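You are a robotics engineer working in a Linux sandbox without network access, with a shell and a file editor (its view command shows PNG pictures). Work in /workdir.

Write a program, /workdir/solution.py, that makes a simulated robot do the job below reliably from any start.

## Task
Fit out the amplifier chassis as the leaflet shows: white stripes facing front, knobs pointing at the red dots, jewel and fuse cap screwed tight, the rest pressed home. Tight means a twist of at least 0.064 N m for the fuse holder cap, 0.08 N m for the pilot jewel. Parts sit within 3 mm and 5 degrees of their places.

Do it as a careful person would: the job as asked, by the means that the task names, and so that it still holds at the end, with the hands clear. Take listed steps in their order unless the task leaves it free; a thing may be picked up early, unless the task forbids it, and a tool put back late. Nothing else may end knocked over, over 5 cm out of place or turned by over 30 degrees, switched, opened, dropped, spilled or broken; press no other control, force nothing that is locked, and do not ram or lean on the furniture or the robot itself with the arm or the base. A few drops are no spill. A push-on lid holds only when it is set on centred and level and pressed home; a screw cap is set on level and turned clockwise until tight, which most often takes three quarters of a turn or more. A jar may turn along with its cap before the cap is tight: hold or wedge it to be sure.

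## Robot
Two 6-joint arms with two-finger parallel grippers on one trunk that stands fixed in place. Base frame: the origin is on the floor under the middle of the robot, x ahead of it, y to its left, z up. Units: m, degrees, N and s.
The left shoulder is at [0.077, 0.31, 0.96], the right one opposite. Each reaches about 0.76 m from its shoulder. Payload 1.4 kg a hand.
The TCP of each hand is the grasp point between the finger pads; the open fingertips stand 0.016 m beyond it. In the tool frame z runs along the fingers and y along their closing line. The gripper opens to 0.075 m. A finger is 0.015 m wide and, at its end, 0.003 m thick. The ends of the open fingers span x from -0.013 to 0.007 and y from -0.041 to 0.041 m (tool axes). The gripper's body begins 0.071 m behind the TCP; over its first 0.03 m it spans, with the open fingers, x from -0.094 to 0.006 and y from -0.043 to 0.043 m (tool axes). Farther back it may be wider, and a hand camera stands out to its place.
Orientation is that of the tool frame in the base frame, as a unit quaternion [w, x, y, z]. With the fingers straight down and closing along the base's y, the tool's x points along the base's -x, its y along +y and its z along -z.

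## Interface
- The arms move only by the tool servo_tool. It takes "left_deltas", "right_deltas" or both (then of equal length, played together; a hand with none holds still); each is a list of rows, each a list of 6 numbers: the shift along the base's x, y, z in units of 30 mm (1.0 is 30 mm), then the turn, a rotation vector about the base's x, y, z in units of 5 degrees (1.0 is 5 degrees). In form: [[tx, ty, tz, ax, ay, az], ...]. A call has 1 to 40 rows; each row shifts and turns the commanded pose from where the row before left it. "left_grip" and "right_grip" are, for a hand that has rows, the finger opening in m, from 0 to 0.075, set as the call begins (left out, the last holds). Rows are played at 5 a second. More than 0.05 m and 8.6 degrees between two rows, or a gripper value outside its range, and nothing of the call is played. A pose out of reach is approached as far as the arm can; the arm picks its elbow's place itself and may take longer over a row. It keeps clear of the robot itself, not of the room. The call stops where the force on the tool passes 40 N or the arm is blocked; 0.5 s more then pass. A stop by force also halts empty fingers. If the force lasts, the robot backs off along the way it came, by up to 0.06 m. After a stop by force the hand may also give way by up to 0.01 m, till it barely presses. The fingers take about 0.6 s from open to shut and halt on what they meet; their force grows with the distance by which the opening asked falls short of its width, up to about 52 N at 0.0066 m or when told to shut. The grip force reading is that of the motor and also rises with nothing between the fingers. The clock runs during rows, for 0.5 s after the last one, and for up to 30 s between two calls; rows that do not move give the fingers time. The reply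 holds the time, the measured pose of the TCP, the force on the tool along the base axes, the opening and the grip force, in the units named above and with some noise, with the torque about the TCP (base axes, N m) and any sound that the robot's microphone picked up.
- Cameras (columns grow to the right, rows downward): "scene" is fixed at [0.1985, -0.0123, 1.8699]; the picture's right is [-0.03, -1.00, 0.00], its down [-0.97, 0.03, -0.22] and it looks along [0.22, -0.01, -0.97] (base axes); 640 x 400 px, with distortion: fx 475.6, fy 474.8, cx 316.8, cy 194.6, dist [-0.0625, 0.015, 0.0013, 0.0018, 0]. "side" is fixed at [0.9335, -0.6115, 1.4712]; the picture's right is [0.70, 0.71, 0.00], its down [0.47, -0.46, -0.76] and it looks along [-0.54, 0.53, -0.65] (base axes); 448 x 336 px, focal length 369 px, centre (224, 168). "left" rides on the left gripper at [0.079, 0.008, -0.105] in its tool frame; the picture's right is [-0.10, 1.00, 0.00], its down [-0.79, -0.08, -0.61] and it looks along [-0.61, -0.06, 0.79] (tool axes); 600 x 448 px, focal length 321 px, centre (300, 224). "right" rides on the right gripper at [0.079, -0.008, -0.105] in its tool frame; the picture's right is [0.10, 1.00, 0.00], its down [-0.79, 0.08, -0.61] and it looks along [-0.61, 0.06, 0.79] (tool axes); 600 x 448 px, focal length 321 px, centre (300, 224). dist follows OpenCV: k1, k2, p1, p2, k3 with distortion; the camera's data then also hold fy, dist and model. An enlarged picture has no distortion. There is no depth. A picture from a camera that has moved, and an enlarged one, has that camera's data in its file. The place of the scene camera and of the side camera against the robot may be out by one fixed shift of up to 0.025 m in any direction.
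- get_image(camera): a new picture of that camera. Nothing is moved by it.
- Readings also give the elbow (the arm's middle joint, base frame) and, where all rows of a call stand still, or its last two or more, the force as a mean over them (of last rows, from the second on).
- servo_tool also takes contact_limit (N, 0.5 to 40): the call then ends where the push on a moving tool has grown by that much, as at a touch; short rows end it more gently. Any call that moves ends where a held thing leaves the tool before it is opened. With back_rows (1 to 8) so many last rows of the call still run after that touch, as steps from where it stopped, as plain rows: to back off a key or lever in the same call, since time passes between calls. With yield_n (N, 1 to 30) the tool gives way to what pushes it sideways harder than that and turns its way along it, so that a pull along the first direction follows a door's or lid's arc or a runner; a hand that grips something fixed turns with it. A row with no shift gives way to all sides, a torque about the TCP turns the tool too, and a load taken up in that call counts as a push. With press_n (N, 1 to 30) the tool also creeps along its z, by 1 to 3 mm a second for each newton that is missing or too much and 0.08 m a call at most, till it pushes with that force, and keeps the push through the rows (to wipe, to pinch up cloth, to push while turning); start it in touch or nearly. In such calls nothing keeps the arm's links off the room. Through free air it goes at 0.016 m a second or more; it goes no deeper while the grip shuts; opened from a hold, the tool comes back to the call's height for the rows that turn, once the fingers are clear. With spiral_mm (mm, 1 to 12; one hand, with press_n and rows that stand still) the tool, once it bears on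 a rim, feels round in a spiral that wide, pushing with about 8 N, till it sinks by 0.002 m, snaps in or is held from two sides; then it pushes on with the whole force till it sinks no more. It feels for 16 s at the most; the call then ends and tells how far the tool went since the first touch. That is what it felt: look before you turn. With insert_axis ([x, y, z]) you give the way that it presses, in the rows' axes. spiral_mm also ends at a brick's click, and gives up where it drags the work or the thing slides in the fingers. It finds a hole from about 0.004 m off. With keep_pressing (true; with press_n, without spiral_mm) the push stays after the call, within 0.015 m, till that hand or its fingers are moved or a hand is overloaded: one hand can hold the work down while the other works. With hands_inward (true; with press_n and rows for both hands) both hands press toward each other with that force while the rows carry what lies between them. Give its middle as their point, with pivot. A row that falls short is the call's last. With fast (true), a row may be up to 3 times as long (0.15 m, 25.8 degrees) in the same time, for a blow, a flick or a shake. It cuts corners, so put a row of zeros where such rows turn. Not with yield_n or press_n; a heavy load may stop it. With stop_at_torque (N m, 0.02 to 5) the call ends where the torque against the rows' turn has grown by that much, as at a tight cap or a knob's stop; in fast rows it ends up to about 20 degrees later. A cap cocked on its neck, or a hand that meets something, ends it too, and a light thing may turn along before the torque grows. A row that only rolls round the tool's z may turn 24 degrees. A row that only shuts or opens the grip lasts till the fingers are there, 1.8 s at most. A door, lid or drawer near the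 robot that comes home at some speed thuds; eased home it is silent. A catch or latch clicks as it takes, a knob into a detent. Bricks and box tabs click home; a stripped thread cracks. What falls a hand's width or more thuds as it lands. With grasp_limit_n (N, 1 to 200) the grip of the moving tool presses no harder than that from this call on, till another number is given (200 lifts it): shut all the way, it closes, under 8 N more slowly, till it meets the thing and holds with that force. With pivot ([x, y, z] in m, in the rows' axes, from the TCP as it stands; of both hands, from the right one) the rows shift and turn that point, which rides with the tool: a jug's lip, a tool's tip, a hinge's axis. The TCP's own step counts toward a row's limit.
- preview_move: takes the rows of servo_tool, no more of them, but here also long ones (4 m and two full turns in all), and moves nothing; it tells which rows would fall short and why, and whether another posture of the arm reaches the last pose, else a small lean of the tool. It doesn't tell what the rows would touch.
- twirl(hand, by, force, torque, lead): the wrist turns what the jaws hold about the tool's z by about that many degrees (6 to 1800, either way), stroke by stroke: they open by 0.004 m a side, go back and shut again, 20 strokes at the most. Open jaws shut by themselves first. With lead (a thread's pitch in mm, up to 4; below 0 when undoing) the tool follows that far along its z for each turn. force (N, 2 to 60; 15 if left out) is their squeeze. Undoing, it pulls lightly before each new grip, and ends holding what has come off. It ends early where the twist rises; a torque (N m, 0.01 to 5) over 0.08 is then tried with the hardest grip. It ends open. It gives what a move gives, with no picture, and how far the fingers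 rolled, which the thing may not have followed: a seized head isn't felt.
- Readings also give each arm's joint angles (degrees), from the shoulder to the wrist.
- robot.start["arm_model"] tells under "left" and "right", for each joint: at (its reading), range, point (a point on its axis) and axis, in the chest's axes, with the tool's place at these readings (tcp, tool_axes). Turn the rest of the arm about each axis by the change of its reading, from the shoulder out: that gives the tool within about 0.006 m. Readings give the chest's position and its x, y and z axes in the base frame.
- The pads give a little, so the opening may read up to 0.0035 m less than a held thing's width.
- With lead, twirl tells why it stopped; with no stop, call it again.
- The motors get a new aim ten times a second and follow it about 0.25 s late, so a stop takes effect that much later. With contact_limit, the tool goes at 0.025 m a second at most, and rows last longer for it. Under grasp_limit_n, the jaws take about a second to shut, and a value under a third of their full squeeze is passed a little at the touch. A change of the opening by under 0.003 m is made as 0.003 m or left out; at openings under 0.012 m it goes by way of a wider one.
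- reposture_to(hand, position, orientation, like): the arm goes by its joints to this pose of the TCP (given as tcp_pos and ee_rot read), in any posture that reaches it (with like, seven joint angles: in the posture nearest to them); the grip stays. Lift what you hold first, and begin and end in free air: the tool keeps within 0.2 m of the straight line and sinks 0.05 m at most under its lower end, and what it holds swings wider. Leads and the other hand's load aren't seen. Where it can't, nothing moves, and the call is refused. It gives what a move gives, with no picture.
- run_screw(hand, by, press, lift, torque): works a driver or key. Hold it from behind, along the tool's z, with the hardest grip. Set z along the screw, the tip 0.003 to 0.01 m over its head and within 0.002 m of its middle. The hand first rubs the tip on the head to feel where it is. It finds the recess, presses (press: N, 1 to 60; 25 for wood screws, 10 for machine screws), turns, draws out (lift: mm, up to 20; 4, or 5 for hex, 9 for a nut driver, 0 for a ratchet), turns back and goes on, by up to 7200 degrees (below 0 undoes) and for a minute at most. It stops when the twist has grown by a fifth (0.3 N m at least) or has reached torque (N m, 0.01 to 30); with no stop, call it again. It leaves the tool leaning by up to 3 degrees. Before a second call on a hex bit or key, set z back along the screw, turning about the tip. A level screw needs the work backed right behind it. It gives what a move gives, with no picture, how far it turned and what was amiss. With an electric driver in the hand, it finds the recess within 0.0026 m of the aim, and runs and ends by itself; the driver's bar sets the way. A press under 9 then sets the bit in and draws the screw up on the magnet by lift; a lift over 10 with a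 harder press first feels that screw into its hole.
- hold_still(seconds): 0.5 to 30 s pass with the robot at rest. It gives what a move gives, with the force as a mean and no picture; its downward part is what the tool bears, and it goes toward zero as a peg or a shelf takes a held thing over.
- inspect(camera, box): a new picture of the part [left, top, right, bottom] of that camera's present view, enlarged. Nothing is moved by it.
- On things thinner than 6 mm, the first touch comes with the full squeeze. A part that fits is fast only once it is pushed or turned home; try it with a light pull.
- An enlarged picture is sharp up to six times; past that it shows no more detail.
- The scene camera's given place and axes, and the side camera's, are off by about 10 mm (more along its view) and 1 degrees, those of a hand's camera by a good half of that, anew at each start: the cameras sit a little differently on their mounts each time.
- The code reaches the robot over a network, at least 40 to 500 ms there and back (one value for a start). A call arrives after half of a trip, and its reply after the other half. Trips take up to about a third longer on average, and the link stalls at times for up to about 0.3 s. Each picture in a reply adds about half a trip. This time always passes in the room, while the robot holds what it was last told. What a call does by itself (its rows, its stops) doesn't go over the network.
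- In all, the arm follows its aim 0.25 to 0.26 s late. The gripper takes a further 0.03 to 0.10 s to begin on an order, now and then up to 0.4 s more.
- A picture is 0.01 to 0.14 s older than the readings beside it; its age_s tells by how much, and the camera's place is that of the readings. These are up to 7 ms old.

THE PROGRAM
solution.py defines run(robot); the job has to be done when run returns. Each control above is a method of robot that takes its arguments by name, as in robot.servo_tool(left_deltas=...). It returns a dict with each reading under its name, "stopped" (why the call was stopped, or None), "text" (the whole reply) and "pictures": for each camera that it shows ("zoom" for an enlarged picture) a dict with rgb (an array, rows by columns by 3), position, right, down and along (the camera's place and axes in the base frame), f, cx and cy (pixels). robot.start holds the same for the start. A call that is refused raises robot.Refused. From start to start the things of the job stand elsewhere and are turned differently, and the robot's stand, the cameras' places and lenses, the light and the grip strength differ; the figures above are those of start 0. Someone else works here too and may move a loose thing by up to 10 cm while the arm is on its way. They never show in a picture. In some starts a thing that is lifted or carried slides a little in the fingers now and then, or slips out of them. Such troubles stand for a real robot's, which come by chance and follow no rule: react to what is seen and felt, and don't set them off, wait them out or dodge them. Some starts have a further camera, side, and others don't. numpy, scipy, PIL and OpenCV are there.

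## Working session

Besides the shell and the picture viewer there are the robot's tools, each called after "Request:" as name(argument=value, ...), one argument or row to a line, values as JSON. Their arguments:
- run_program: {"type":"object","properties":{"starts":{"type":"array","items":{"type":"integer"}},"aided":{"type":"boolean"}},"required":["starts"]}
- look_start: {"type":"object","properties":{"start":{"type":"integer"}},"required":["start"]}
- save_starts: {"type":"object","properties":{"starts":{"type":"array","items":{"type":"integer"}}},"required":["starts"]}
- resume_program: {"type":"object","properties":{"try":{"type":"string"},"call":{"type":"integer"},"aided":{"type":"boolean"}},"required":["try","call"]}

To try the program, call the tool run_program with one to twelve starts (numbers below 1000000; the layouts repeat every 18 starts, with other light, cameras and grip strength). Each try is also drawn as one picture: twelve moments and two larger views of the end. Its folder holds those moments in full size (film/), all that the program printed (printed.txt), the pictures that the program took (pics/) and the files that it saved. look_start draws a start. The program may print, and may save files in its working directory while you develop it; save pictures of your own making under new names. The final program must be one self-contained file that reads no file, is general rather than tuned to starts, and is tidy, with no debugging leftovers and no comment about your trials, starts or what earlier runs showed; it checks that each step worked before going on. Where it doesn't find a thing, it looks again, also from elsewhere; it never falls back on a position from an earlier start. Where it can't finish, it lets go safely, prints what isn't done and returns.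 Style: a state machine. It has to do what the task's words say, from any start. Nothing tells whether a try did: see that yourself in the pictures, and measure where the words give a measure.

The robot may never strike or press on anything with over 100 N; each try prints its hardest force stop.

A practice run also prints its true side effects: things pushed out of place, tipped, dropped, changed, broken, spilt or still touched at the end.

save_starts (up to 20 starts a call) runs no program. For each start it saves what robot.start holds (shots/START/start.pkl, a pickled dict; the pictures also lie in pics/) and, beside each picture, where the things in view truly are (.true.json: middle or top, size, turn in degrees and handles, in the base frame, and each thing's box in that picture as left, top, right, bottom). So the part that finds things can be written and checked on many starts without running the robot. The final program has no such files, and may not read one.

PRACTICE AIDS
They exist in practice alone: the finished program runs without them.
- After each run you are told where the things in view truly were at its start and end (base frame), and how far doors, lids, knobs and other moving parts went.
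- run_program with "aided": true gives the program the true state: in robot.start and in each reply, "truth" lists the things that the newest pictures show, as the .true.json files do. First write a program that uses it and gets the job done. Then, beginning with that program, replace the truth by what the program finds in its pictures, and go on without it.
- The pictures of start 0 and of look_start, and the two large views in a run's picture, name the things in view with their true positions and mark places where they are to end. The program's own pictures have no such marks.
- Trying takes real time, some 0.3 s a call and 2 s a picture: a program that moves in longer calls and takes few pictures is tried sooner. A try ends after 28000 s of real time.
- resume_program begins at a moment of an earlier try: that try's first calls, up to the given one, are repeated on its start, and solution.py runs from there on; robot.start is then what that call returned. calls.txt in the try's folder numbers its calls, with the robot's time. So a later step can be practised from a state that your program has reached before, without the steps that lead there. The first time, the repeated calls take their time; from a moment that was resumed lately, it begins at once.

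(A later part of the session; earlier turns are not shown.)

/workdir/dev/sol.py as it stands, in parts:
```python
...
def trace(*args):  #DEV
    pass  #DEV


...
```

Request:
run_program(
  starts=[0,19,22,24,25,26],
  aided=true,
)

```text
start 0: the program ran to its end; ended at 309 s after 215 calls; force stops 0; side effects: none; picture: runs/025_start0/film.png
truly, at the start (base frame, m): mains fuse middle [0.463, -0.195, 0.761], turned -90.0 degrees; rectifier tube middle [0.415, 0.473, 0.758], turned -171.0 degrees; power tube middle [0.681, 0.33, 0.755], turned -14.0 degrees; power tube middle [0.503, 0.31, 0.791], turned -90.0 degrees; preamp tube middle [0.413, 0.415, 0.779], turned -90.0 degrees; preamp tube middle [0.339, 0.452, 0.75], turned 62.0 degrees; preamp tube middle [0.636, 0.457, 0.75], turned 100.0 degrees; tube shield middle [0.597, -0.23, 0.77], turned -65.0 degrees; tube shield middle [0.695, -0.286, 0.754], turned 127.0 degrees; tube shield middle [0.472, -0.409, 0.754], turned 22.0 degrees; can capacitor middle [0.503, 0.4, 0.786], turned -90.0 degrees; pilot bulb middle [0.463, -0.275, 0.76], turned -90.0 degrees; fuse holder cap middle [0.388, -0.233, 0.766], turned 76.0 degrees; pilot jewel middle [0.403, -0.3, 0.772], turned -90.0 degrees; pointer knob middle [0.525, -0.195, 0.765], turned -90.0 degrees; pointer knob middle [0.525, -0.255, 0.765], turned -90.0 degrees
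truly, at the end (base frame, m): rectifier tube middle [0.645, 0.1, 0.854], turned -90.0 degrees; power tube middle [0.681, 0.33, 0.755], turned -14.0 degrees; power tube middle [0.645, 0.038, 0.844], turned -91.0 degrees; preamp tube middle [0.413, 0.415, 0.779], turned -90.0 degrees; preamp tube middle [0.339, 0.452, 0.75], turned 62.0 degrees; preamp tube middle [0.636, 0.457, 0.75], turned 100.0 degrees; tube shield middle [0.597, -0.23, 0.77], turned -65.0 degrees; tube shield middle [0.695, -0.286, 0.754], turned 127.0 degrees; tube shield middle [0.472, -0.409, 0.754], turned 22.0 degrees; can capacitor middle [0.503, 0.4, 0.786], turned -90.0 degrees; pilot bulb middle [0.463, -0.275, 0.76], turned -90.0 degrees; fuse holder cap middle [0.388, -0.233, 0.766], turned 76.0 degrees; pilot jewel middle [0.403, -0.3, 0.772], turned -90.0 degrees; pointer knob middle [0.525, -0.195, 0.765], turned -90.0 degrees; pointer knob middle [0.525, -0.255, 0.765], turned -90.0 degrees; pointer knob middle [0.525, -0.315, 0.765], turned -90.0 degrees
The chassis is fitted out.

start 19: the program ran to its end; ended at 261 s after 180 calls; force stops 0; side effects: none; picture: runs/025_start19/film.png
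truly, at the start (base frame, m): mains fuse middle [0.463, -0.245, 0.761], turned -90.0 degrees; rectifier tube middle [0.611, 0.492, 0.759], turned -83.0 degrees; power tube middle [0.687, 0.291, 0.755], turned 169.0 degrees; power tube middle [0.503, 0.26, 0.791], turned -90.0 degrees; preamp tube middle [0.336, 0.335, 0.75], turned -102.0 degrees; preamp tube middle [0.486, 0.441, 0.75], turned 138.0 degrees; preamp tube middle [0.442, 0.44, 0.75], turned 171.0 degrees; tube shield middle [0.685, -0.276, 0.754], turned -159.0 degrees; tube shield middle [0.615, -0.224, 0.769], turned 2.0 degrees; tube shield middle [0.582, -0.418, 0.754], turned 9.0 degrees; can capacitor middle [0.503, 0.35, 0.786], turned -90.0 degrees; fuse holder cap middle [0.422, -0.263, 0.766], turned -90.0 degrees; pilot jewel middle [0.406, -0.334, 0.767], turned 64.0 degrees; pointer knob middle [0.525, -0.245, 0.765], turned -90.0 degrees; pointer knob middle [0.525, -0.305, 0.765], turned -90.0 degrees; pointer knob middle [0.525, -0.365, 0.765], turned -90.0 degrees
truly, at the end (base frame, m): rectifier tube middle [0.611, 0.492, 0.759], turned -83.0 degrees; power tube middle [0.687, 0.291, 0.755], turned 169.0 degrees; power tube middle [0.503, 0.26, 0.791], turned -90.0 degrees; preamp tube middle [0.336, 0.335, 0.75], turned -102.0 degrees; preamp tube middle [0.583, 0.02, 0.829], turned 164.0 degrees; preamp tube middle [0.442, 0.44, 0.75], turned 171.0 degrees; tube shield middle [0.685, -0.276, 0.754], turned -159.0 degrees; tube shield middle [0.615, -0.224, 0.769], turned 2.0 degrees; tube shield middle [0.583, 0.02, 0.83], turned 136.0 degrees; can capacitor middle [0.503, 0.35, 0.786], turned -90.0 degrees; fuse holder cap middle [0.422, -0.263, 0.766], turned -90.0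 degrees; pilot jewel middle [0.406, -0.334, 0.767], turned 64.0 degrees; pointer knob middle [0.525, -0.245, 0.765], turned -90.0 degrees; pointer knob middle [0.525, -0.305, 0.765], turned -90.0 degrees; pointer knob middle [0.525, -0.365, 0.765], turned -90.0 degrees
The chassis is fitted out.

start 22: the program ran to its end; ended at 454 s after 262 calls; force stops 0; side effects: none; picture: runs/025_start22/film.png
truly, at the start (base frame, m): mains fuse middle [0.463, -0.195, 0.761], turned -90.0 degrees; rectifier tube middle [0.583, 0.4, 0.801], turned -90.0 degrees; power tube middle [0.68, 0.327, 0.755], turned 169.0 degrees; power tube middle [0.503, 0.31, 0.791], turned -90.0 degrees; preamp tube middle [0.356, 0.486, 0.75], turned 130.0 degrees; preamp tube middle [0.412, 0.468, 0.75], turned 61.0 degrees; preamp tube middle [0.643, 0.446, 0.75], turned -1.0 degrees; tube shield middle [0.677, -0.228, 0.754], turned 63.0 degrees; tube shield middle [0.596, -0.167, 0.769], turned -131.0 degrees; tube shield middle [0.346, -0.366, 0.754], turned -178.0 degrees; can capacitor middle [0.503, 0.4, 0.786], turned -90.0 degrees; pilot bulb middle [0.463, -0.275, 0.76], turned -90.0 degrees; fuse holder cap middle [0.403, -0.215, 0.766], turned -90.0 degrees; pilot jewel middle [0.403, -0.3, 0.772], turned -90.0 degrees; pointer knob middle [0.525, -0.195, 0.765], turned -90.0 degrees; pointer knob middle [0.525, -0.255, 0.765], turned -90.0 degrees
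truly, at the end (base frame, m): rectifier tube middle [0.583, 0.4, 0.801], turned -90.0 degrees; power tube middle [0.68, 0.327, 0.755], turned 169.0 degrees; power tube middle [0.503, 0.31, 0.791], turned -90.0 degrees; preamp tube middle [0.356, 0.486, 0.75], turned 130.0 degrees; preamp tube middle [0.412, 0.468, 0.75], turned 61.0 degrees; preamp tube middle [0.643, 0.446, 0.75], turned -1.0 degrees; tube shield middle [0.677, -0.228, 0.754], turned 63.0 degrees; tube shield middle [0.596, -0.167, 0.769], turned -131.0 degrees; tube shield middle [0.346, -0.366, 0.754], turned -178.0 degrees; can capacitor middle [0.503, 0.4, 0.786], turned -90.0 degrees; fuse holder cap middle [0.403, -0.215, 0.766], turned -90.0 degrees; pilot jewel middle [0.523, 0.125, 0.818], turned -57.0 degrees; pointer knob middle [0.525, -0.195, 0.765], turned -90.0 degrees; pointer knob middle [0.525, -0.255, 0.765], turned -90.0 degrees; pointer knob middle [0.525, -0.315, 0.765], turned -90.0 degrees
The chassis is fitted out.

start 24: the program ran to its end; ended at 607 s after 282 calls; force stops 0; side effects: none; picture: runs/025_start24/film.png
truly, at the start (base frame, m): mains fuse middle [0.463, -0.145, 0.761], turned -90.0 degrees; rectifier tube middle [0.585, 0.529, 0.758], turned 179.0 degrees; power tube middle [0.682, 0.386, 0.755], turned 87.0 degrees; power tube middle [0.489, 0.357, 0.791], turned -91.0 degrees; preamp tube middle [0.398, 0.511, 0.75], turned -4.0 degrees; preamp tube middle [0.482, 0.516, 0.75], turned 147.0 degrees; preamp tube middle [0.32, 0.346, 0.75], turned 162.0 degrees; tube shield middle [0.636, -0.146, 0.766], turned -1.0 degrees; tube shield middle [0.585, -0.219, 0.77], turned -141.0 degrees; tube shield middle [0.499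, -0.32, 0.754], turned 178.0 degrees; can capacitor middle [0.491, 0.447, 0.786], turned -91.0 degrees; pilot bulb middle [0.463, -0.225, 0.76], turned -90.0 degrees; fuse holder cap middle [0.403, -0.165, 0.766], turned -90.0 degrees; pilot jewel middle [0.403, -0.25, 0.772], turned -90.0 degrees; pointer knob middle [0.529, -0.158, 0.765], turned -31.0 degrees; pointer knob middle [0.525, -0.205, 0.765], turned -90.0 degrees
truly, at the end (base frame, m): mains fuse middle [0.517, 0.25, 0.802], turned -50.0 degrees; rectifier tube middle [0.585, 0.529, 0.758], turned 179.0 degrees; power tube middle [0.682, 0.386, 0.755], turned 87.0 degrees; power tube middle [0.489, 0.357, 0.791], turned -91.0 degrees; preamp tube middle [0.398, 0.511, 0.75], turned -4.0 degrees; preamp tube middle [0.482, 0.516, 0.75], turned 147.0 degrees; preamp tube middle [0.32, 0.346, 0.75], turned 162.0 degrees; tube shield middle [0.636, -0.146, 0.766], turned -1.0 degrees; tube shield middle [0.589, -0.257, 0.77], turned -165.0 degrees; tube shield middle [0.499, -0.32, 0.754], turned 178.0 degrees; can capacitor middle [0.491, 0.447, 0.786], turned -91.0 degrees; pilot bulb middle [0.463, -0.225, 0.76], turned -90.0 degrees; fuse holder cap middle [0.403, -0.165, 0.766], turned -90.0 degrees; pilot jewel middle [0.403, -0.25, 0.772], turned -90.0 degrees; pointer knob middle [0.529, -0.158, 0.765], turned -31.0 degrees; pointer knob middle [0.525, -0.205, 0.765], turned -90.0 degrees
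Not done: mains fuse, fuse holder cap

start 25: the program ran to its end; ended at 861 s after 653 calls; force stops 0; side effects: ta chassis was pushed out of place; ta knob1 is still touched; picture: runs/025_start25/film.png
truly, at the start (base frame, m): mains fuse middle [0.446, -0.205, 0.761], turned -88.0 degrees; rectifier tube middle [0.547, 0.485, 0.758], turned 176.0 degrees; power tube middle [0.674, 0.332, 0.755], turned 146.0 degrees; power tube middle [0.486, 0.305, 0.791], turned -88.0 degrees; preamp tube middle [0.4, 0.483, 0.75], turned 27.0 degrees; preamp tube middle [0.395, 0.347, 0.779], turned -88.0 degrees; preamp tube middle [0.397, 0.287, 0.779], turned -88.0 degrees; tube shield middle [0.668, -0.202, 0.753], turned 171.0 degrees; tube shield middle [0.626, -0.176, 0.763], turned 63.0 degrees; tube shield middle [0.557, -0.452, 0.754], turned -57.0 degrees; can capacitor middle [0.483, 0.395, 0.786], turned -88.0 degrees; pilot bulb middle [0.45, -0.285, 0.76], turned -88.0 degrees; fuse holder cap middle [0.398, -0.213, 0.766], turned 160.0 degrees; pilot jewel middle [0.391, -0.312, 0.772], turned -88.0 degrees; pointer knob middle [0.509, -0.202, 0.765], turned -88.0 degrees; pointer knob middle [0.496, -0.249, 0.765], turned 60.0 degrees
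truly, at the end (base frame, m): mains fuse middle [0.446, -0.205, 0.761], turned -88.0 degrees; rectifier tube middle [0.547, 0.485, 0.758], turned 176.0 degrees; power tube middle [0.674, 0.332, 0.755], turned 146.0 degrees; power tube middle [0.486, 0.305, 0.791], turned -88.0 degrees; preamp tube middle [0.4, 0.483, 0.75], turned 27.0 degrees; preamp tube middle [0.395, 0.347, 0.779], turned -88.0 degrees; preamp tube middle [0.397, 0.287, 0.779], turned -88.0 degrees; tube shield middle [0.668, -0.202, 0.753], turned 171.0 degrees; tube shield middle [0.625, -0.178, 0.763], turned 62.0 degrees; tube shield middle [0.557, -0.452, 0.754], turned -57.0 degrees; can capacitor middle [0.429, 0.219, 0.758], turned 78.0 degrees; pilot bulb middle [0.45, -0.285, 0.76], turned -88.0 degrees; fuse holder cap middle [0.398, -0.213, 0.766], turned 160.0 degrees; pilot jewel middle [0.391, -0.312, 0.772], turned -88.0 degrees; pointer knob middle [0.438, 0.122, 0.807], turned -163.0 degrees; pointer knob middle [0.129, 0.625, 1.065], turned -13.0 degrees
Not done: pointer knob

start 26: the program ran to its end; ended at 1010 s after 777 calls; force stops 0; side effects: none; picture: runs/025_start26/film.png
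truly, at the start (base frame, m): mains fuse middle [0.463, -0.192, 0.761], turned -90.0 degrees; rectifier tube middle [0.583, 0.4, 0.801], turned -90.0 degrees; power tube middle [0.669, 0.333, 0.755], turned -36.0 degrees; power tube middle [0.503, 0.31, 0.791], turned -90.0 degrees; preamp tube middle [0.591, 0.485, 0.75], turned 127.0 degrees; preamp tube middle [0.373, 0.465, 0.75], turned 104.0 degrees; preamp tube middle [0.538, 0.488, 0.75], turned -162.0 degrees; tube shield middle [0.62, -0.206, 0.769], turned 129.0 degrees; tube shield middle [0.675, -0.247, 0.754], turned 23.0 degrees; tube shield middle [0.515, -0.412, 0.754], turned 60.0 degrees; can capacitor middle [0.503, 0.4, 0.786], turned -90.0 degrees; pilot bulb middle [0.462, -0.272, 0.76], turned -90.0 degrees; fuse holder cap middle [0.402, -0.212, 0.766], turned -90.0 degrees; pilot jewel middle [0.402, -0.297, 0.772], turned -90.0 degrees; pointer knob middle [0.525, -0.193, 0.765], turned -90.0 degrees; pointer knob middle [0.525, -0.253, 0.765], turned -90.0 degrees
truly, at the end (base frame, m): rectifier tube middle [0.583, 0.4, 0.801], turned -90.0 degrees; power tube middle [0.669, 0.333, 0.755], turned -36.0 degrees; power tube middle [0.503, 0.31, 0.791], turned -90.0 degrees; preamp tube middle [0.591, 0.485, 0.75], turned 127.0 degrees; preamp tube middle [0.373, 0.465, 0.75], turned 104.0 degrees; preamp tube middle [0.538, 0.488, 0.75], turned -162.0 degrees; tube shield middle [0.62, -0.206, 0.769], turned 129.0 degrees; tube shield middle [0.675, -0.247, 0.754], turned 23.0 degrees; tube shield middle [0.515, -0.412, 0.754], turned 60.0 degrees; can capacitor middle [0.503, 0.4, 0.786], turned -90.0 degrees; pilot bulb middle [0.462, -0.272, 0.76], turned -90.0 degrees; fuse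 holder cap middle [0.402, -0.212, 0.766], turned -90.0 degrees; pilot jewel middle [0.402, -0.297, 0.772], turned -90.0 degrees; pointer knob middle [0.526, -0.086, 0.81], turned -95.0 degrees; pointer knob middle [0.526, 0.038, 0.81], turned -87.0 degrees; pointer knob middle [0.526, -0.024, 0.81], turned -92.0 degrees
Not done: pointer knob
```

```bash
cd /workdir/runs && grep -v "^  search\|approach" 025_start0/trace.txt | cut -c1-190 | head -120; cat ../dev/mock.out | cut -c1-150 | tail -30
```

```text
== calibrate rectifier tube #0 t=0
  cal left 1 [-38.  50.  31.  72.  21.  80.] [ -7.1 -15.5  -4.6  -1.8  -2.3   1.9]
  cal left 2 [-33.  46.  39.  65.   7.  70.] [ 1.5  1.   4.  -0.   0.  -0. ]
  cal left 3 [-42.  40.  39.  73.  24.  18.] [ 2.3  1.3  0.7  0.  -0.   0.1]
  cal left 4 [-30.  28.  52.  68.   4. -59.] [ 0.6 -0.5  0.5 -0.   0.1  0.1]
  cal left 5 [ -2.  23.  76.  46. -37.   9.] [ 0.8 -0.4 -2.2 -0.4  0.2  0. ]
  cal left 6 [-33.   8. 110.   7.  10.  92.] [ 1.  -1.4 -1.4  0.1 -0.  -0.1]
  cal left 7 [-41.  -1. 118.   6.  25. -58.] [-0.1 -0.  -0.4 -0.1  0.  -0.1]
  cal left 8 [ -9.  11. 111.   5. -31. -87.] [-0.3  0.  -0.1 -0.1 -0.   0.1]
  cal left 9 [  1.  48.  46.  70. -47. -92.] [-0.1 -0.   0.2  0.  -0.1  0.2]
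  cal right 1 [ 48.  47.  26.  74. -28. -71.] [ 9.3 -9.  -3.4  2.1  2.6 -1.6]
  cal right 2 [ 63.  53.  30.  71. -44. -75.] [ 0.6 -3.5 -1.5 -0.3  0.2  0.1]
  cal right 3 [ 61.  46.  52.  50. -49. -42.] [-0.4 -2.3 -1.1 -0.  -0.3  0.2]
  cal right 4 [ 51.  31.  67.  37. -30.  33.] [-0.3  0.5 -2.8  0.1 -0.   0.2]
  cal right 5 [23. 44. 53. 45. 24. 87.] [-0.3 -0.7  0.8 -0.  -0.4 -0.1]
  cal right 6 [ 13.  33.  67.  38.  42. -56.] [ 0.  -1.1 -1.  -0.   0.2 -0.1]
  cal right 7 [ 42.  13.  98.  11. -10. -86.] [ 0.5  0.2 -0.6  0.   0.1  0.2]
  cal right 8 [18. 14. 99.  6. 28.  1.] [ 0.1 -0.1 -0.4  0.  -0.1 -0. ]
  cal right 9 [ 46.   8. 108.   2. -23.  85.] [ 0.3  0.9 -1.   0.  -0.   0. ]
== survey rectifier tube #48 t=79
== choose rectifier tube #54 t=79
  refit rectifier tube [-169.5  422.8  -39.4] ax [ 0.99  0.15 -0.  ] e0.38 c0.79 s1.00 moved [0.1 0.3 0.1] 0d ERR [ 0.5 -0.2  0.6] tilt 90/90 yaw -171.0
  seen rectifier tube [-169.6  422.6  -38.9] ax [ 0.99  0.15 -0.  ] e0.39 c0.78 s1.00 moved [-0.1 -0.2  0.5] 1d ERR [ 0.4 -0.4  1.1] tilt 90/90 yaw -171.0
plan rectifier tube [-169.  423.  -39.] left slant 90 tool [-1.  0. 83.] roll 0.00 start 0.31 total 3.10 via [-210.  -50.  -40.] [-0.9 -0.5  0. ]
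== pick rectifier tube #55 t=79
  refit rectifier tube [-169.3  423.   -39.3] ax [ 0.99  0.15 -0.  ] e0.26 c0.78 s1.00 moved [0.2 0.2 0.1] 0d ERR [0.7 0.  0.7] tilt 90/90 yaw -171.0
  seen rectifier tube [-169.3  423.6  -38.5] ax [ 0.99  0.15 -0.01] e0.33 c0.83 s0.92 moved [-0.   0.6  0.8] 4d ERR [0.7 0.6 1.5] tilt 91/90 yaw -171.0
  grip 35.7 of 36.8 off [ 0.5  0.1 -0.2  0.1  0.2 -0.1]
== put_down rectifier tube #63 t=106
== survey rectifier tube #71 t=118
== choose rectifier tube #78 t=125
  refit rectifier tube [-209.9  -49.3  -39.4] ax [-0.88 -0.47  0.01] e0.35 c0.62 s1.00 moved [0.1 0.7 0.1] 2d ERR [-0.9 -0.3 -0.4] tilt 89/90 yaw 118.0
  seen rectifier tube [-210.   -49.2  -39.2] ax [-0.88 -0.47  0.01] e0.36 c0.63 s1.00 moved [-0.1  0.1  0.2] 1d ERR [-1.  -0.2 -0.2] tilt 89/90 yaw 118.0
plan rectifier tube [-210.  -49.  -39.] left slant 49 tool [-1.  0. 84.] roll -0.00 start 0.09 total 0.60 direct
== pick rectifier tube #79 t=125
  refit rectifier tube [-209.9  -48.9  -39.2] ax [-0.88 -0.47  0.02] e0.21 c0.57 s1.00 moved [0.  0.5 0.2] 1d ERR [-0.9  0.1 -0.2] tilt 89/90 yaw 118.0
  seen rectifier tube [-209.8  -48.1  -38.5] ax [-0.88 -0.48  0.01] e0.25 c0.57 s1.00 moved [0.1 0.7 0.7] 2d ERR [-0.8  0.9  0.5] tilt 89/90 yaw 118.0
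  grip 35.6 of 36.8 off [0.2 0.3 0.1 0.  0.3 0.1]
== seat rectifier tube #87 t=141
  bearings left None [0. 0. 0. 0. 0. 0.]
  bearings right 10 [ 0.2 -0.1  0.3  0.  -0.1 -0. ]
  held rectifier tube [57.9 51.5 86. ] ax [ 0.02 -0.02  1.  ] e0.22 c0.78 s0.99 moved [ 0.3 -0.4  0.8] 1d ERR [-0.1 -0.5  1. ] tilt 2/2 yaw 168.0
  felt [-0.6 -0.4  3.1]
    sink 1.5 N [-0.7 -0.5  2.7]
  held rectifier tube [59.9 49.4 57.3] ax [ 0. -0.  1.] e0.25 c0.86 s0.99 moved [ 0.1 -0.   0.1] 2d ERR [-1.1 -0.6  0.3] tilt 0/0 yaw 169.0
== inspect rectifier tube #104 t=167
  bearings left 11 [-0.   0.   0.4 -0.  -0.1 -0. ]
  seated rectifier tube [60.  50.  57.8] ax [-0.01  0.    1.  ] e0.25 c0.80 s0.99 moved [0.  0.  1.3] 1d ERR [0.  0.  0.8] tilt 1/0 yaw 168.0
  stripe 0.04 at -16.8
  angle 140.0
== fasten rectifier tube #107 t=168
  stroke -85 of -140 left slant 49 [ 0.  1. 59.]
  grip 35.7 of 36.8 off [ 0.2  0.3 -2.5  0.   0.3  0. ]
    twist left -0.3
== inspect rectifier tube #119 t=187
  bearings left 41 [-0.1  0.1  0.  -0.   0.   0. ]
  seated rectifier tube [59.7 49.5 57.7] ax [0.01 0.   1.  ] e0.22 c0.87 s0.99 moved [-0.3 -0.5  1. ] 0d ERR [-0.3 -0.5  0.7] tilt 0/0 yaw 83.0
  stripe 0.04 at -29.2
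  angle 140.0
== fasten rectifier tube #122 t=190
  stroke -85 of -140 left slant 49 [ 0.  1. 59.]
  grip 36.0 of 36.8 off [ 0.4  0.1 -0.1  0.1  0.3 -0.3]
    twist left -0.3
== inspect rectifier tube #131 t=203
  bearings left 38 [-0.   0.   0.2 -0.  -0.   0. ]
  seated rectifier tube [60.  49.3 57.7] ax [-0.01 -0.    1.  ] e0.23 c0.82 s0.99 moved [-0.  -0.7  1.1] 0d ERR [-0.   0.3  0.7] tilt 0/0 yaw -1.0
  stripe -0.00 at -46.8
  angle 140.0
== fasten rectifier tube #134 t=206
  stroke -85 of -140 left slant 49 [ 0.  1. 59.]
  grip 35.9 of 36.8 off [ 0.1 -0.2 -2.4  0.2  0.4 -0.2]
    twist left 0.0
== inspect rectifier tube #144 t=220
  bearings left 42 [ 0. -0.  0. -0.  0. -0.]
  seated rectifier tube [59.7 50.2 57.7] ax [ 0. -0.  1.] e0.24 c0.80 s0.99 moved [-0.3  0.2  1.1] 0d ERR [-0.3  0.2  0.7] tilt 0/0 yaw -86.0
  stripe 1.19 at 3.8
  angle 4.3
== fasten rectifier tube #147 t=224
  stroke -4 of -4 left slant 42 [-1.  0. 59.]
  grip 35.4 of 36.8 off [ 1.5 -0.6  0.6 -0.3 -0.1 -0.3]
    twist left -0.4
  shove 16 lean [0.05 0.  ] give [ 0.1  6.8  4.2 10.6  0.3  0.1] room 17
   >>> # 155 ['heard: snap']
    pressed z 2.1
== inspect rectifier tube #157 t=236
  bearings left 44 [-0.1  0.1  0.1 -0.   0.   0. ]
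  seated rectifier tube [59.9 49.2 56.1] ax [ 0. -0.  1.] e0.23 c0.75 s0.99 moved [-0.1 -0.8 -0.5] 0d ERR [-0.1 -0.8  0.1] tilt 0/0 yaw -90.0
  stripe 1.19 at 2.2
  angle 1.1
== tick_off rectifier tube #160 t=238
== survey power tube #160 t=238
== choose power tube #167 t=243
  refit power tube [ 96.6 280.6 -42.4] ax [ 0.37  0.93 -0.04] e0.36 c0.61 s0.97 moved [0.1 0.4 0.1] 0d ERR [0.6 0.6 0.6] tilt 92/92 yaw -14.0
  seen power tube [ 96.8 280.7 -42.8] ax [ 0.38  0.93 -0.04] e0.36 c0.61 s0.97 moved [ 0.2  0.1 -0.5] 1d ERR [0.8 0.7 0.2] tilt 92/92 yaw -14.0
  refit power tube [-81.7 260.1  -8.5] ax [0. 0. 1.] e0.23 c0.62 s1.00 moved [ 0.  -0.1  0. ] 0d ERR [ 0.3  0.1 -1.5] tilt 0/0 yaw -90.0
  seen power tube [-81.8 260.   -8.2] ax [-0.01 -0.    1.  ] e0.24 c0.62 s1.00 moved [-0.1 -0.   0.3] 1d ERR [ 0.2  0.  -1.2] tilt 0/0 yaw -90.0
plan power tube [-82. 260.  -9.] left slant 49 tool [-1.  0. 67.] roll 0.00 start 0.05 total 0.63 direct
== pick power tube #169 t=243
  refit power tube [-81.8 259.9  -8.5] ax [0. 0. 1.] e0.15 c0.74 s1.00 moved [-0.1 -0.2  0. ] 0d ERR [ 0.2 -0.1 -1.5] tilt 0/0 yaw -90.0
  seen power tube [-81.9 259.4  -5.6] ax [-0.02  0.    1.  ] e0.27 c0.82 s0.99 moved [-0.1 -0.5  2.9] 1d ERR [ 0.1 -0.6  1.4] tilt 1/0 yaw -90.0
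  grip 28.1 of 28.4 off [ 0.2 -0.  -0.7 -0.   0.1 -0.1]
== seat power tube #179 t=257
  bearings left None [0. 0. 0. 0. 0. 0.]
  bearings right 30 [ 0.  -0.2  0.  -0.  -0.  -0. ]
  held power tube [ 58.8 -10.5  77.7] ax [ 0.07 -0.02  1.  ] e0.17 c0.74 s1.00 moved [-0.7 -0.3 -0.5] 4d ERR [0.8 1.5 0.7] tilt 4/1 yaw -69.0
  felt [-1.8  0.5  2.8]
  held power tube [ 57.6 -11.2  48. ] ax [-0.06  0.02  1.  ] e0.22 c0.76 s0.98 moved [-0.5  0.1  0.5] 4d ERR [-0.4  0.8  1. ] tilt 4/3 yaw -69.0
== inspect power tube #195 t=281
  bearings left 26 [ 0.   0.  -0.1  0.   0.   0. ]
  seated power tube [ 59.9 -13.   47.5] ax [-0.02  0.    1.  ] e0.20 c0.77 s0.99 moved [-0.1 -1.   1. ] 1d ERR [-0.1 -1.   0.5] tilt 1/0 yaw -69.0
  stripe 1.19 at 25.2
  angle 22.1
== fasten power tube #198 t=282
  stroke -22 of -22 left slant 49 [-4.  1. 61.]
  grip 27.1 of 28.4 off [ 0.   1.3 -2.8  0.   0.1  0. ]
    twist left -0.4
  shove 16 lean [ 0.1  -0.05] give [-0.1  7.   4.2 11.2 -1.5 -0.3] room 19
   >>> # 209 ['heard: snap']
    pressed z -3.4
== inspect power tube #211 t=302
0 done 17 t=1664 calls 984 cpu 46 calibrate:73 survey:108 choose:3 pick:266 put_down:52 seat:558 inspect:37 fasten:358 tick_off:0 screw:204
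19 done 17 t=1648 calls 971 cpu 44 calibrate:74 survey:104 choose:6 pick:258 put_down:52 seat:562 inspect:37 fasten:344 tick_off:0 screw:207
20 done 17 t=1637 calls 979 cpu 45 calibrate:75 survey:104 choose:4 pick:262 seat:559 inspect:34 fasten:340 tick_off:0 put_down:52 screw:203
21 done 17 t=1725 calls 1014 cpu 51 calibrate:73 survey:109 choose:4 pick:298 put_down:70 seat:569 inspect:39 fasten:346 tick_off:0 drag:19 screw:193
22 done 17 t=1583 calls 930 cpu 37 calibrate:73 survey:102 choose:4 pick:260 seat:555 inspect:31 fasten:313 tick_off:0 put_down:40 screw:201
23 done 17 t=1663 calls 972 cpu 44 calibrate:73 survey:108 choose:5 pick:273 seat:558 inspect:37 fasten:352 tick_off:0 put_down:52 screw:201
24 done 17 t=1627 calls 949 cpu 42 calibrate:78 survey:109 choose:5 pick:281 put_down:65 seat:562 inspect:29 fasten:300 tick_off:0 screw:193
25 done 17 t=1638 calls 965 cpu 41 calibrate:73 survey:103 choose:2 pick:257 put_down:41 seat:559 inspect:41 fasten:355 tick_off:0 screw:202
26 done 17 t=1676 calls 990 cpu 44 calibrate:73 survey:108 choose:3 pick:285 seat:559 inspect:36 fasten:344 tick_off:0 put_down:63 screw:201
27 done 17 t=1677 calls 995 cpu 42 calibrate:74 survey:106 choose:4 pick:259 put_down:54 seat:563 inspect:41 fasten:367 tick_off:0 screw:205
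28 done 17 t=1833 calls 1079 cpu 57 calibrate:73 survey:128 choose:5 pick:325 put_down:101 seat:558 inspect:44 fasten:370 tick_off:0 drag:19 screw:206
29 done 17 t=1641 calls 979 cpu 43 calibrate:75 survey:102 choose:4 pick:258 seat:563 inspect:34 fasten:347 tick_off:0 put_down:50 screw:204
30 done 17 t=1594 calls 943 cpu 43 calibrate:75 survey:94 choose:1 pick:239 seat:564 inspect:32 fasten:354 tick_off:0 put_down:26 screw:205
31 done 17 t=1608 calls 947 cpu 47 calibrate:73 survey:103 choose:4 pick:272 put_down:51 seat:558 inspect:31 fasten:310 tick_off:0 screw:202
32 done 17 t=1675 calls 995 cpu 50 calibrate:73 survey:114 choose:5 pick:301 put_down:74 seat:552 inspect:38 fasten:313 tick_off:0 screw:200
33 done 17 t=1567 calls 929 cpu 42 calibrate:73 survey:97 choose:5 pick:256 put_down:39 seat:549 inspect:30 fasten:312 tick_off:0 screw:202
34 done 17 t=1682 calls 996 cpu 44 calibrate:73 survey:102 choose:3 pick:273 put_down:49 seat:558 inspect:45 fasten:373 tick_off:0 screw:202
35 done 17 t=1676 calls 997 cpu 46 calibrate:75 survey:108 choose:5 pick:276 put_down:64 seat:559 inspect:36 fasten:343 tick_off:0 screw:206
```

```bash
cd /workdir/runs && cat > ../dev/tr.sh <<'E'
#!/bin/bash
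# tr.sh run [from-pattern] : compact trace
grep -v "^  search\|  approach\|^  cal \|^  refit\|^  bearings" /workdir/runs/$1/trace.txt | sed -E 's/ +/ /g; s/\[ /[/g; s/ \]/]/g; s/ (tube|shield|holder|pointer|pilot|mains|can) / /g; s/ ax \[[^]]*\]//; s/ shove ([0-9]+) lean.*give/ shove \1/' | cut -c1-150
E
chmod +x ../dev/tr.sh; ../dev/tr.sh 025_start19 | tail -n +3 | head -70; echo; ../dev/tr.sh 025_start22 | tail -n +3 | head -90
```

```text
== choose preamp #57 t=78
 seen preamp [-249.2 335.3 -47.7] e0.33 c0.54 s1.00 moved [-0. 0.1 -0.1] 0d ERR [-0.2 0.3 0.3] tilt 90/90 yaw -102.0
 seen preamp [-98.9 440.2 -47.2] e0.29 c0.46 s1.00 moved [0. 0. -0.] 1d ERR [0.1 -0.8 0.8] tilt 92/90 yaw 138.0
 seen preamp [-143.2 439.3 -47.4] e0.29 c0.46 s1.00 moved [-0. -0.1 0.2] 0d ERR [-0.2 -0.7 0.6] tilt 90/90 yaw 171.0
plan preamp [-99. 440. -47.] left slant 70 tool [-9. 0. 23.] roll -0.00 start 0.82 total 2.14 direct
== pick preamp #60 t=78
 seen preamp [-98.5 441.9 -46.9] e0.50 c0.43 s1.00 moved [0.5 0.6 0.7] 2d ERR [0.5 0.9 1.1] tilt 90/90 yaw 138.0
 grip 20.1 of 20.6 off [0. -1.2 -0.5 -0.1 0.1 -0.2]
== seat preamp #70 t=108
 held preamp [-1.9 21.6 59.2] e0.35 c0.45 s0.87 moved [-0.9 0.1 0.] 1d ERR [-0.9 1.6 -0.8] tilt 1/0 yaw 168.0
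 felt [-1.3 -0.3 1.3]
 held preamp [-2.2 19.5 31.5] e0.48 c0.56 s0.51 moved [1.6 -0.1 0.8] 2d ERR [-0.2 -0.5 -0.5] tilt 2/2 yaw 169.0
== fasten preamp #86 t=133
 stroke 0 of 0 left slant 35 [-1. 0. 30.]
 grip 19.5 of 20.6 off [0.5 0.5 -2.7 -0.3 0.1 0.2]
 shove 16 [-0. 6.6 3.9 8.5 0.3 -0.] room 16
 pressed z 0.5
 shove 21 [-0.4 8.6 5.1 10.5 -0.6 -0.3] room 16
 >>> # 97 ['heard: snap']
 pressed z -1.5
== tick_off preamp #99 t=154
== survey shield #99 t=154
== choose shield #107 t=159
 seen shield [-2.7 -418.4 -44.3] e0.29 c0.91 s1.00 moved [0.1 -0. -0.2] 1d ERR [0.3 -0.4 -0.3] tilt 91/90 yaw 9.0
 seen shield [30.2 -224.4 -27.3] e0.28 c0.67 s1.00 moved [-0.2 -0.1 0.4] 1d ERR [0.2 -0.4 1.7] tilt 94/89 yaw 2.0
 seen shield [101.3 -276. -44.3] e0.23 c0.58 s1.00 moved [0. 0.1 0.1] 1d ERR [1.3 0. -0.3] tilt 89/90 yaw -159.0
plan shield [-3. -418. -44.] right slant 130 tool [-8. 0. 6.] roll -0.00 start 0.49 total 4.07 via [-210. 50. -45.] [0.5 0.9 0.]
== pick shield #110 t=159
 seen shield [-3.6 -418.8 -43.3] e0.41 c0.35 s1.00 moved [-1. -0.5 1.] 1d ERR [-0.6 -0.8 0.7] tilt 90/90 yaw 9.0
 grip 25.7 of 26.8 off [0.7 0.4 -1. 0.3 0.1 -0.1]
== put_down shield #120 t=177
== survey shield #128 t=188
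== choose shield #136 t=193
 seen shield [-211.1 51.1 -44.3] e0.32 c0.61 s1.00 moved [-0. -0. -0.] 0d ERR [-0.1 0.1 -0.3] tilt 91/90 yaw 150.0
plan shield [-211. 51. -44.] left slant 56 tool [-5. 0. 29.] roll -0.00 start 0.35 total 1.10 direct
== pick shield #137 t=193
 seen shield [-210.6 51.1 -46.9] e0.20 c0.64 s1.00 moved [0.4 0.1 -2.6] 1d ERR [0.4 0.1 -2.9] tilt 89/90 yaw 150.0
 grip 26.1 of 26.8 off [0.1 -0.2 0.2 0.4 0.3 -0.]
== seat shield #145 t=207
 held shield [-5. 22.7 107.3] e0.23 c-0.02 s0.95 moved [-1.9 0.6 -0.2] 3d ERR [-1. -0.3 0.3] tilt 3/1 yaw 138.0
 felt [-3.1 0.7 39.4]
 sink 1.5 N [-3.1 0.2 26.4]
 sink 1.5 N [-3. -0.4 12.6]
 sink 1.5 N [-2.5 0.5 4.2]
 sink 1.5 N [-1.2 -0.1 1.3]
 held shield [-2.9 19.5 33.4] e0.15 c0.04 s0.95 moved [0.5 -0.1 0.6] 1d ERR [0.1 -0.5 0.4] tilt 1/2 yaw 138.0
== fasten shield #165 t=234
 stroke 0 of 0 left slant 35 [1. -0. 27.]
 grip 25.7 of 26.8 off [1.8 0.5 -1. -0.2 -0.3 0.]
 shove 16 [-0. 6.6 3.9 8.6 0.2 -0.1] room 16
 pressed z 0.9
 shove 21 [-0.4 8.6 5.1 10.6 -0.7 -0.4] room 16
 pressed z 1.2
 shove 26 [0.5 10.5 5.9 10.7 1.7 0.4] room 17
 >>> # 177 ['heard: snap']
 pressed z -1.1
== tick_off shield #179 t=256
END 180 261.2 cpu 34

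== choose bulb #57 t=83
 seen bulb [-122. -324.8 -38.] e0.44 c0.98 s0.90 moved [0. 0. -0.] 0d ERR [0. 0.2 -0.] tilt 0/0 yaw -90.0
plan bulb [-122. -325. -38.] right slant 42 tool [-7. 0. 27.] roll 0.00 start 0.66 total 1.56 direct
== pick bulb #58 t=83
 seen bulb [-122.1 -324.5 -37.4] e0.48 c0.82 s0.82 moved [0.1 0.2 0.6] 0d ERR [-0.1 0.5 0.6] tilt 0/0 yaw -90.0
 grip 11.1 of 12.0 off [-0.2 -0.2 -0.3 0.1 -0.1 -0.1]
== seat bulb #66 t=112
 held bulb [-63.5 76. 47.7] e0.36 c-0.55 s0.85 moved [1.4 -0.1 -0.6] 1d ERR [-0.5 0. -0.3] tilt 1/0 yaw -110.0
 felt [6.9 0.5 9.8]
 held bulb [-56.1 74.9 22.5] e0.27 c-0.60 s0.87 moved [0.1 0. 0.] 1d ERR [-1.1 0.9 -0.5] tilt 2/0 yaw -110.0
 felt [-1.3 1. 3.4]
 sink 1.5 N [-0.7 1.3 1.2]
 held bulb [-63.7 76.1 14.6] e0.22 c-0.70 s0.66 moved [-0.2 0.1 -0.1] 1d ERR [-1.7 1.1 -0.4] tilt 1/1 yaw -110.0
== fasten bulb #92 t=149
 stroke 0 of 0 left slant 7 [-0. -1. 30.]
 grip 10.8 of 12.0 off [0.1 0.4 -1.3 0.1 -0. 0.1]
 shove 16 [-0. 5.4 3. 1.2 -6. 0.] room 17
 pressed z 0.5
 shove 21 [-0. 7.1 3.9 1.6 -7.8 0.] room 17
 >>> # 103 ['heard: snap']
 pressed z -1.1
== tick_off bulb #105 t=173
== survey jewel #105 t=173
== choose jewel #113 t=179
 seen jewel [-182.2 -349.5 -26.] e0.17 c0.63 s1.00 moved [0. -0. 0.] 0d ERR [-0.2 0.5 0.] tilt 0/0 yaw -90.0
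plan jewel [-182. -349. -26.] left slant 70 tool [-6. 0. 22.] roll 0.00 start 0.42 total 1.45 direct
== pick jewel #114 t=179
 seen jewel [-182.5 -348.3 -25.4] e0.57 c0.67 s0.99 moved [-0.5 0.3 0.6] 1d ERR [-0.5 1.7 0.6] tilt 1/0 yaw -90.0
 grip 20.4 of 20.6 off [0.8 0.4 0.6 -0.2 0. 0.1]
== seat jewel #122 t=197
 held jewel [-64.4 73.2 42.2] e0.42 c0.28 s0.95 moved [1. -0.2 -1.] 2d ERR [-0.4 0.2 0.2] tilt 3/1 yaw -57.0
 felt [0.2 0.3 6.6]
 held jewel [-62.2 75.5 23.3] e0.45 c0.10 s0.94 moved [0.1 -0.1 -0.] 1d ERR [-0.2 0.5 0.3] tilt 0/0 yaw -57.0
== screw jewel #138 t=222
 stroke -165 of -1000 left slant 14 [-1. -1. 17.]
 grip 23.1 of 23.6 off [-0.2 0. -3.3 -0. 0.3 0.]
 stroke 0 stopped at -4 stopped in row 3 (left hand): the torque grew by the amount asked; the commanded pose is now the measured one [0.01, -0.01, 0.
== inspect jewel #149 t=242
 seated jewel [-61.8 74.7 22.8] e0.38 c0.24 s1.00 moved [0.2 -0.3 1.8] 0d ERR [0.2 -0.3 -0.2] tilt 0/0 yaw -65.0
 angle 0.0
== screw jewel #152 t=245
 stroke -170 of -1000 left slant 14 [-1. -1. 17.]
 grip 22.8 of 23.6 off [0. -0.2 -3.3 0. 0.2 0.]
 stroke 0 stopped at -3 stopped in row 3 (left hand): the torque grew by the amount asked; the commanded pose is now the measured one [-0.07, -0.08, 0
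== inspect jewel #164 t=261
 seated jewel [-61.9 74.7 22.9] e0.37 c0.24 s1.00 moved [0.1 -0.3 1.5] 1d ERR [0.1 -0.3 -0.1] tilt 1/0 yaw -74.0
 angle 0.0
== screw jewel #167 t=264
 stroke -170 of -1000 left slant 14 [-1. -1. 17.]
 grip 22.5 of 23.6 off [-0.1 -0.3 -1. -0. 0.1 -0.3]
 stroke 0 stopped at -5 stopped in row 3 (left hand): the torque grew by the amount asked; the commanded pose is now the measured one [-0.08, -0.11, -
== inspect jewel #178 t=279
 seated jewel [-61.9 75. 23.1] e0.36 c0.25 s1.00 moved [0.1 0. 1.6] 1d ERR [0.1 0. 0.1] tilt 1/0 yaw -79.0
 angle 0.0
== screw jewel #181 t=282
 stroke -170 of -1000 left slant 14 [-1. -1. 17.]
 grip 22.8 of 23.6 off [-0.2 0.1 -2.3 0. 0.1 0.1]
 stroke 0 stopped at -5 stopped in row 3 (left hand): the torque grew by the amount asked; the commanded pose is now the measured one [-0.17, -0.23, 0
== inspect jewel #192 t=297
 seated jewel [-61.9 75. 22.7] e0.38 c0.25 s1.00 moved [0.1 -0. 1.2] 0d ERR [0.1 -0. -0.3] tilt 0/0 yaw -78.0
 angle 0.0
== screw jewel #195 t=300
 stroke -170 of -1000 left slant 14 [-1. -1. 17.]
 grip 22.8 of 23.6 off [0.7 1.5 -1.7 -0.2 0.2 0.3]
 stroke 0 stopped at -5 stopped in row 3 (left hand): the torque grew by the amount asked; the commanded pose is now the measured one [-0.08, -0.05, 0
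== inspect jewel #207 t=315
 seated jewel [-61.9 74.9 23.] e0.36 c0.22 s1.00 moved [0.1 -0.1 1.7] 1d ERR [0.1 -0.1 0.] tilt 1/0 yaw -82.0
 angle 0.0
== screw jewel #210 t=318
 stroke -170 of -1000 left slant 14 [-1. -1. 17.]
 grip 22.8 of 23.6 off [0.1 -0.2 -2.3 0. 0.3 0.1]
 stroke 0 stopped at -8 stopped in row 3 (left hand): the torque grew by the amount asked; the commanded pose is now the measured one [-0.05, -0.06, -
== inspect jewel #221 t=334
 seated jewel [-61.8 75.1 22.9] e0.39 c0.26 s1.00 moved [0.2 0.1 1.4] 0d ERR [0.2 0.1 -0.1] tilt 0/0 yaw -89.0
 angle 0.0
== screw jewel #224 t=337
 stroke -170 of -1000 left slant 14 [-1. -1. 17.]
 grip 22.8 of 23.6 off [-0.2 -0.1 -0.6 0. 0.1 0.1]
 stroke 0 M [0.14, -0.23, 0.1] [-0.1 1.8 -1.5]
 stroke 1 M [0.05, 0.11, 0.06] [0.1 1.3 0.6]
 stroke 2 M [0.0, -0.06, 0.05] [0.3 2. 0.3]
 stroke 3 M [-0.03, -0.23, 0.02] [0.2 1.6 -0.1]
 stroke 4 M [0.04, -0.3, 0.08] [-0.1 1.2 0.6]
 stroke 5 M [0.11, 0.2, 0.03] [-0.1 0.7 -0.3]
 stroke 6 stopped at -36 stopped in row 6 (left hand): the torque grew by the amount asked; the commanded pose is now the measured one [0.04, 0.04, -0
== inspect jewel #258 t=447
 seated jewel [-62.1 74.7 19.3] e0.39 c0.43 s1.00 moved [-0.1 -0.3 -2.1] 1d ERR [-0.1 -0.3 -0.7] tilt 1/0 yaw -57.0
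 angle 0.0
== tick_off jewel #261 t=449
END 262 454.0 cpu 31
```

```bash
cd /workdir/runs && ../dev/tr.sh 025_start24 | tail -n +3 | head -48; echo; ../dev/tr.sh 025_start25 | tail -n +3 | head -60
```

```text
== choose fuse #59 t=76
 seen fuse [-122. -244.5 -37.] e0.39 c0.19 s0.82 moved [0. 0. 0.] 0d ERR [0. 0.5 0.] tilt 0/0 yaw -90.0
plan fuse [-122. -245. -37.] left slant 35 tool [-3. 0. 34.] roll 0.00 start 0.18 total 0.62 direct
== pick fuse #60 t=76
 seen fuse [-121.5 -246.2 -36.9] e0.53 c-0.24 s0.75 moved [0.1 -0.1 0.1] 1d ERR [0.5 -1.2 0.1] tilt 1/0 yaw -90.0
 grip 5.5 of 6.2 off [-1.9 -0. -1.3 0.1 0.2 -0.1]
== seat fuse #70 t=107
 held fuse [-65.9 146.4 47.3] e0.41 c0.17 s0.68 moved [1.7 -0.3 2.3] 2d ERR [1.1 0.4 -0.7] tilt 2/2 yaw -52.0
 felt [-0.1 0.8 2.]
 sink 1.5 N [-0.5 0.4 -3.3]
 held fuse [-68.2 150.7 11.1] e0.30 c0.30 s0.27 moved [-0.2 -0. -0.7] 2d ERR [-0.2 0.7 -1.9] tilt 2/0 yaw -54.0
== fasten fuse #87 t=132
 stroke 0 of 0 left slant 0 [-0. -0. 40.]
 grip 5.5 of 6.2 off [-2.3 0.4 -0.5 0.1 0.4 0.1]
 shove 16 [-0. 5. 2.9 1.3 4.6 0.2] room 25
 pressed z -11.1
 shove 21 [-0. 6.6 3.8 1.8 6. 0.3] room 25
 pressed z -11.3
 shove 26 [-0. 8.1 4.7 2.2 7.5 0.3] room 25
 pressed z -11.6
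 shove 31 [-0. 9.7 5.6 2.6 8.9 0.4] room 25
 pressed z -11.7
 shove 36 [0.1 11.1 6.1 0.1 10.4 0.] room 24
 pressed z -10.1
 shove 41 [0.1 12.6 6.9 0.2 11.8 0.] room 24
 pressed z -11.9
 pull rise 8.1
== inspect fuse #104 t=163
 seated fuse [-67.9 150.1 5.4] e0.16 c0.53 s0.44 moved [0.1 0.1 0.4] 0d ERR [0.1 0.1 1.4] tilt 0/0 yaw -53.0
 angle 0.0
== fasten fuse #107 t=170
 stroke 0 of 0 left slant 0 [-0. -0. 40.]
 grip 5.5 of 6.2 off [-0.3 0.8 0.4 0.4 0.3 -0.1]
 shove 16 [-0. 5.1 2.6 -2.1 2.8 0.2] room 20
 pressed z -11.1
 shove 21 [-0. 6.6 3.4 -2.7 3.7 0.3] room 20
 pressed z -10.8
 shove 26 [-0. 8.2 4.2 -3.4 4.5 0.4] room 21
 pressed z -6.3
 shove 31 [-0. 9.8 5. -4. 5.4 0.4] room 21
 pressed z -11.8
 shove 36 [0.1 11.2 5.4 -7.6 6.4 0.3] room 21
 pressed z -11.7
 shove 41 [0.1 12.7 6.2 -8.6 7.3 0.3] room 22
 pressed z -11.3
 pull rise 7.6
== inspect fuse #125 t=203
 seated fuse [-68. 150.3 4.1] e0.23 c0.72 s0.36 moved [-0. 0.3 -0.6] 0d ERR [-0. 0.3 0.1] tilt 0/0 yaw -51.0

== recover capacitor #44 t=46
== calibrate capacitor #44 t=46
!! Trouble a hand's camera does not find the chassis #88
== recover capacitor #88 t=88
== calibrate capacitor #88 t=88
== survey capacitor #146 t=177
== choose capacitor #153 t=177
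 seen capacitor [-101.9 345.1 -11.6] e0.30 c1.00 s1.00 moved [0.1 -0. 0.4] 2d ERR [0.1 0.1 0.4] tilt 1/0 yaw -88.0
plan capacitor [-102. 345. -12.] left slant 21 tool [-0. 0. 37.] roll 0.00 start 0.05 total 0.21 direct
== pick capacitor #154 t=177
 seen capacitor [-101. 347.9 -13.1] e0.39 c0.72 s1.00 moved [1. 2.5 -1.1] 2d ERR [1. 2.9 -1.1] tilt 1/0 yaw -88.0
 grip 33.2 of 34.8 off [-0.1 -0.1 -0.5 0.1 -0. -0.]
== seat capacitor #164 t=205
 held capacitor [-15.7 124.8 73.2] e0.26 c0.44 s0.95 moved [-1.1 -0.2 1.2] 1d ERR [0.3 0.8 0.2] tilt 1/1 yaw -112.0
 felt [0.6 0.5 10.6]
 held capacitor [-9.4 124.8 50.2] e0.27 c0.51 s0.97 moved [1.5 -0.6 -0.3] 1d ERR [2.6 -0.2 -0.8] tilt 0/0 yaw -112.0
 felt [2.9 0.4 9.7]
 sink 1.5 N [2.8 0.4 8.9]
 sink 1.5 N [2.5 1. 8.5]
 sink 4 N [2.4 1. 7.6]
 sink 4 N [2.4 1. 7.1]
 sink 4 N [2.5 1. 6.7]
 sink 8 N [2.2 1.1 3.4]
 sink 8 N [2.1 1.1 3.]
 held capacitor [-10.3 126.4 43.2] e0.26 c0.41 s0.97 moved [-0.5 0.3 0.2] 2d ERR [0.7 1.4 -2.8] tilt 1/1 yaw -112.0
== inspect capacitor #196 t=247
 seated capacitor [-11.4 125.2 46.] e0.32 c0.67 s1.00 moved [0.6 0.2 4.] 1d ERR [0.6 0.2 -0.] tilt 1/0 yaw -113.0
 stripe 1.22 at -20.0
 angle -23.0
== fasten capacitor #199 t=249
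 stroke 23 of 23 left slant 21 [-0. 0. 37.]
 grip 34.1 of 34.8 off [-0.9 1.6 -2.8 0.2 0.3 0.2]
 twist left 0.3
 shove 16 [-0. 5.9 3.6 5.7 -0.2 0.2] room 23
 pressed z -0.4
 shove 21 [-0. 7.7 4.7 7.5 -0.3 0.2] room 24
 pressed z -3.7
 shove 26 [-0. 9.5 5.8 9.3 -0.3 0.3] room 24
 >>> # 212 ['heard: snap']
 pressed z -4.8
== inspect capacitor #214 t=272
 seated capacitor [-11.7 124.8 41.6] e0.33 c0.49 s1.00 moved [0.3 -0.2 -1.9] 1d ERR [0.3 -0.2 0.6] tilt 1/0 yaw -90.0
 stripe 0.98 at 3.5
 angle 0.4
== tick_off capacitor #217 t=274
== survey knob #217 t=274
== choose knob #225 t=279
 seen knob [-76.8 -252.2 -33.] e0.27 c0.90 s1.00 moved [-0. -0.1 0.] 1d ERR [-0.8 -0.2 0.] tilt 1/0 yaw -88.0
 seen knob [-71.9 -371.9 -33.] e0.23 c0.89 s1.00 moved [-0. -0.1 0.] 2d ERR [17.1 -72.9 0.] tilt 1/0 yaw 60.0
 seen knob [-88.6 -298.1 -33.] e0.26 c0.77 s1.00 moved [0. 0. 0.] 0d ERR [0.4 0.9 0.] tilt 0/0 yaw 60.0
plan knob [-77. -252. -33.] right slant 35 tool [-6. 0. 23.] roll 0.00 start 0.45 total 1.26 direct
== pick knob #228 t=279
 seen knob [-77.1 -252.4 -34.] e0.41 c0.56 s1.00 moved [-0.2 -0.1 -1.] 2d ERR [-1.1 -0.4 -1.] tilt 2/0 yaw -88.0
 grip 12.7 of 12.0 off [-0.3 -0.3 -0.7 -0.3 -0.1 0.1]
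== seat knob #236 t=294
 held knob [-61. -12.3 45.8] e0.39 c0.23 s0.92 moved [0.5 1.1 1.1] 1d ERR [-1. -0.3 -0.2] tilt 1/2 yaw -89.0
 felt [-0.6 0.1 13.6]
 held knob [-64.9 -11.6 23.2] e0.38 c0.05 s0.92 moved [-2. -0. 0.8] 1d ERR [-2.9 0.4 0.2] tilt 0/2 yaw -89.0
 felt [-1.7 3.9 14.6]
 held knob [-63.5 -8.2 23.5] e0.39 c0.05 s0.92 moved [0.4 -0. 0.2] 1d ERR [-2.5 0.8 0.5] tilt 1/2 yaw -90.0
```

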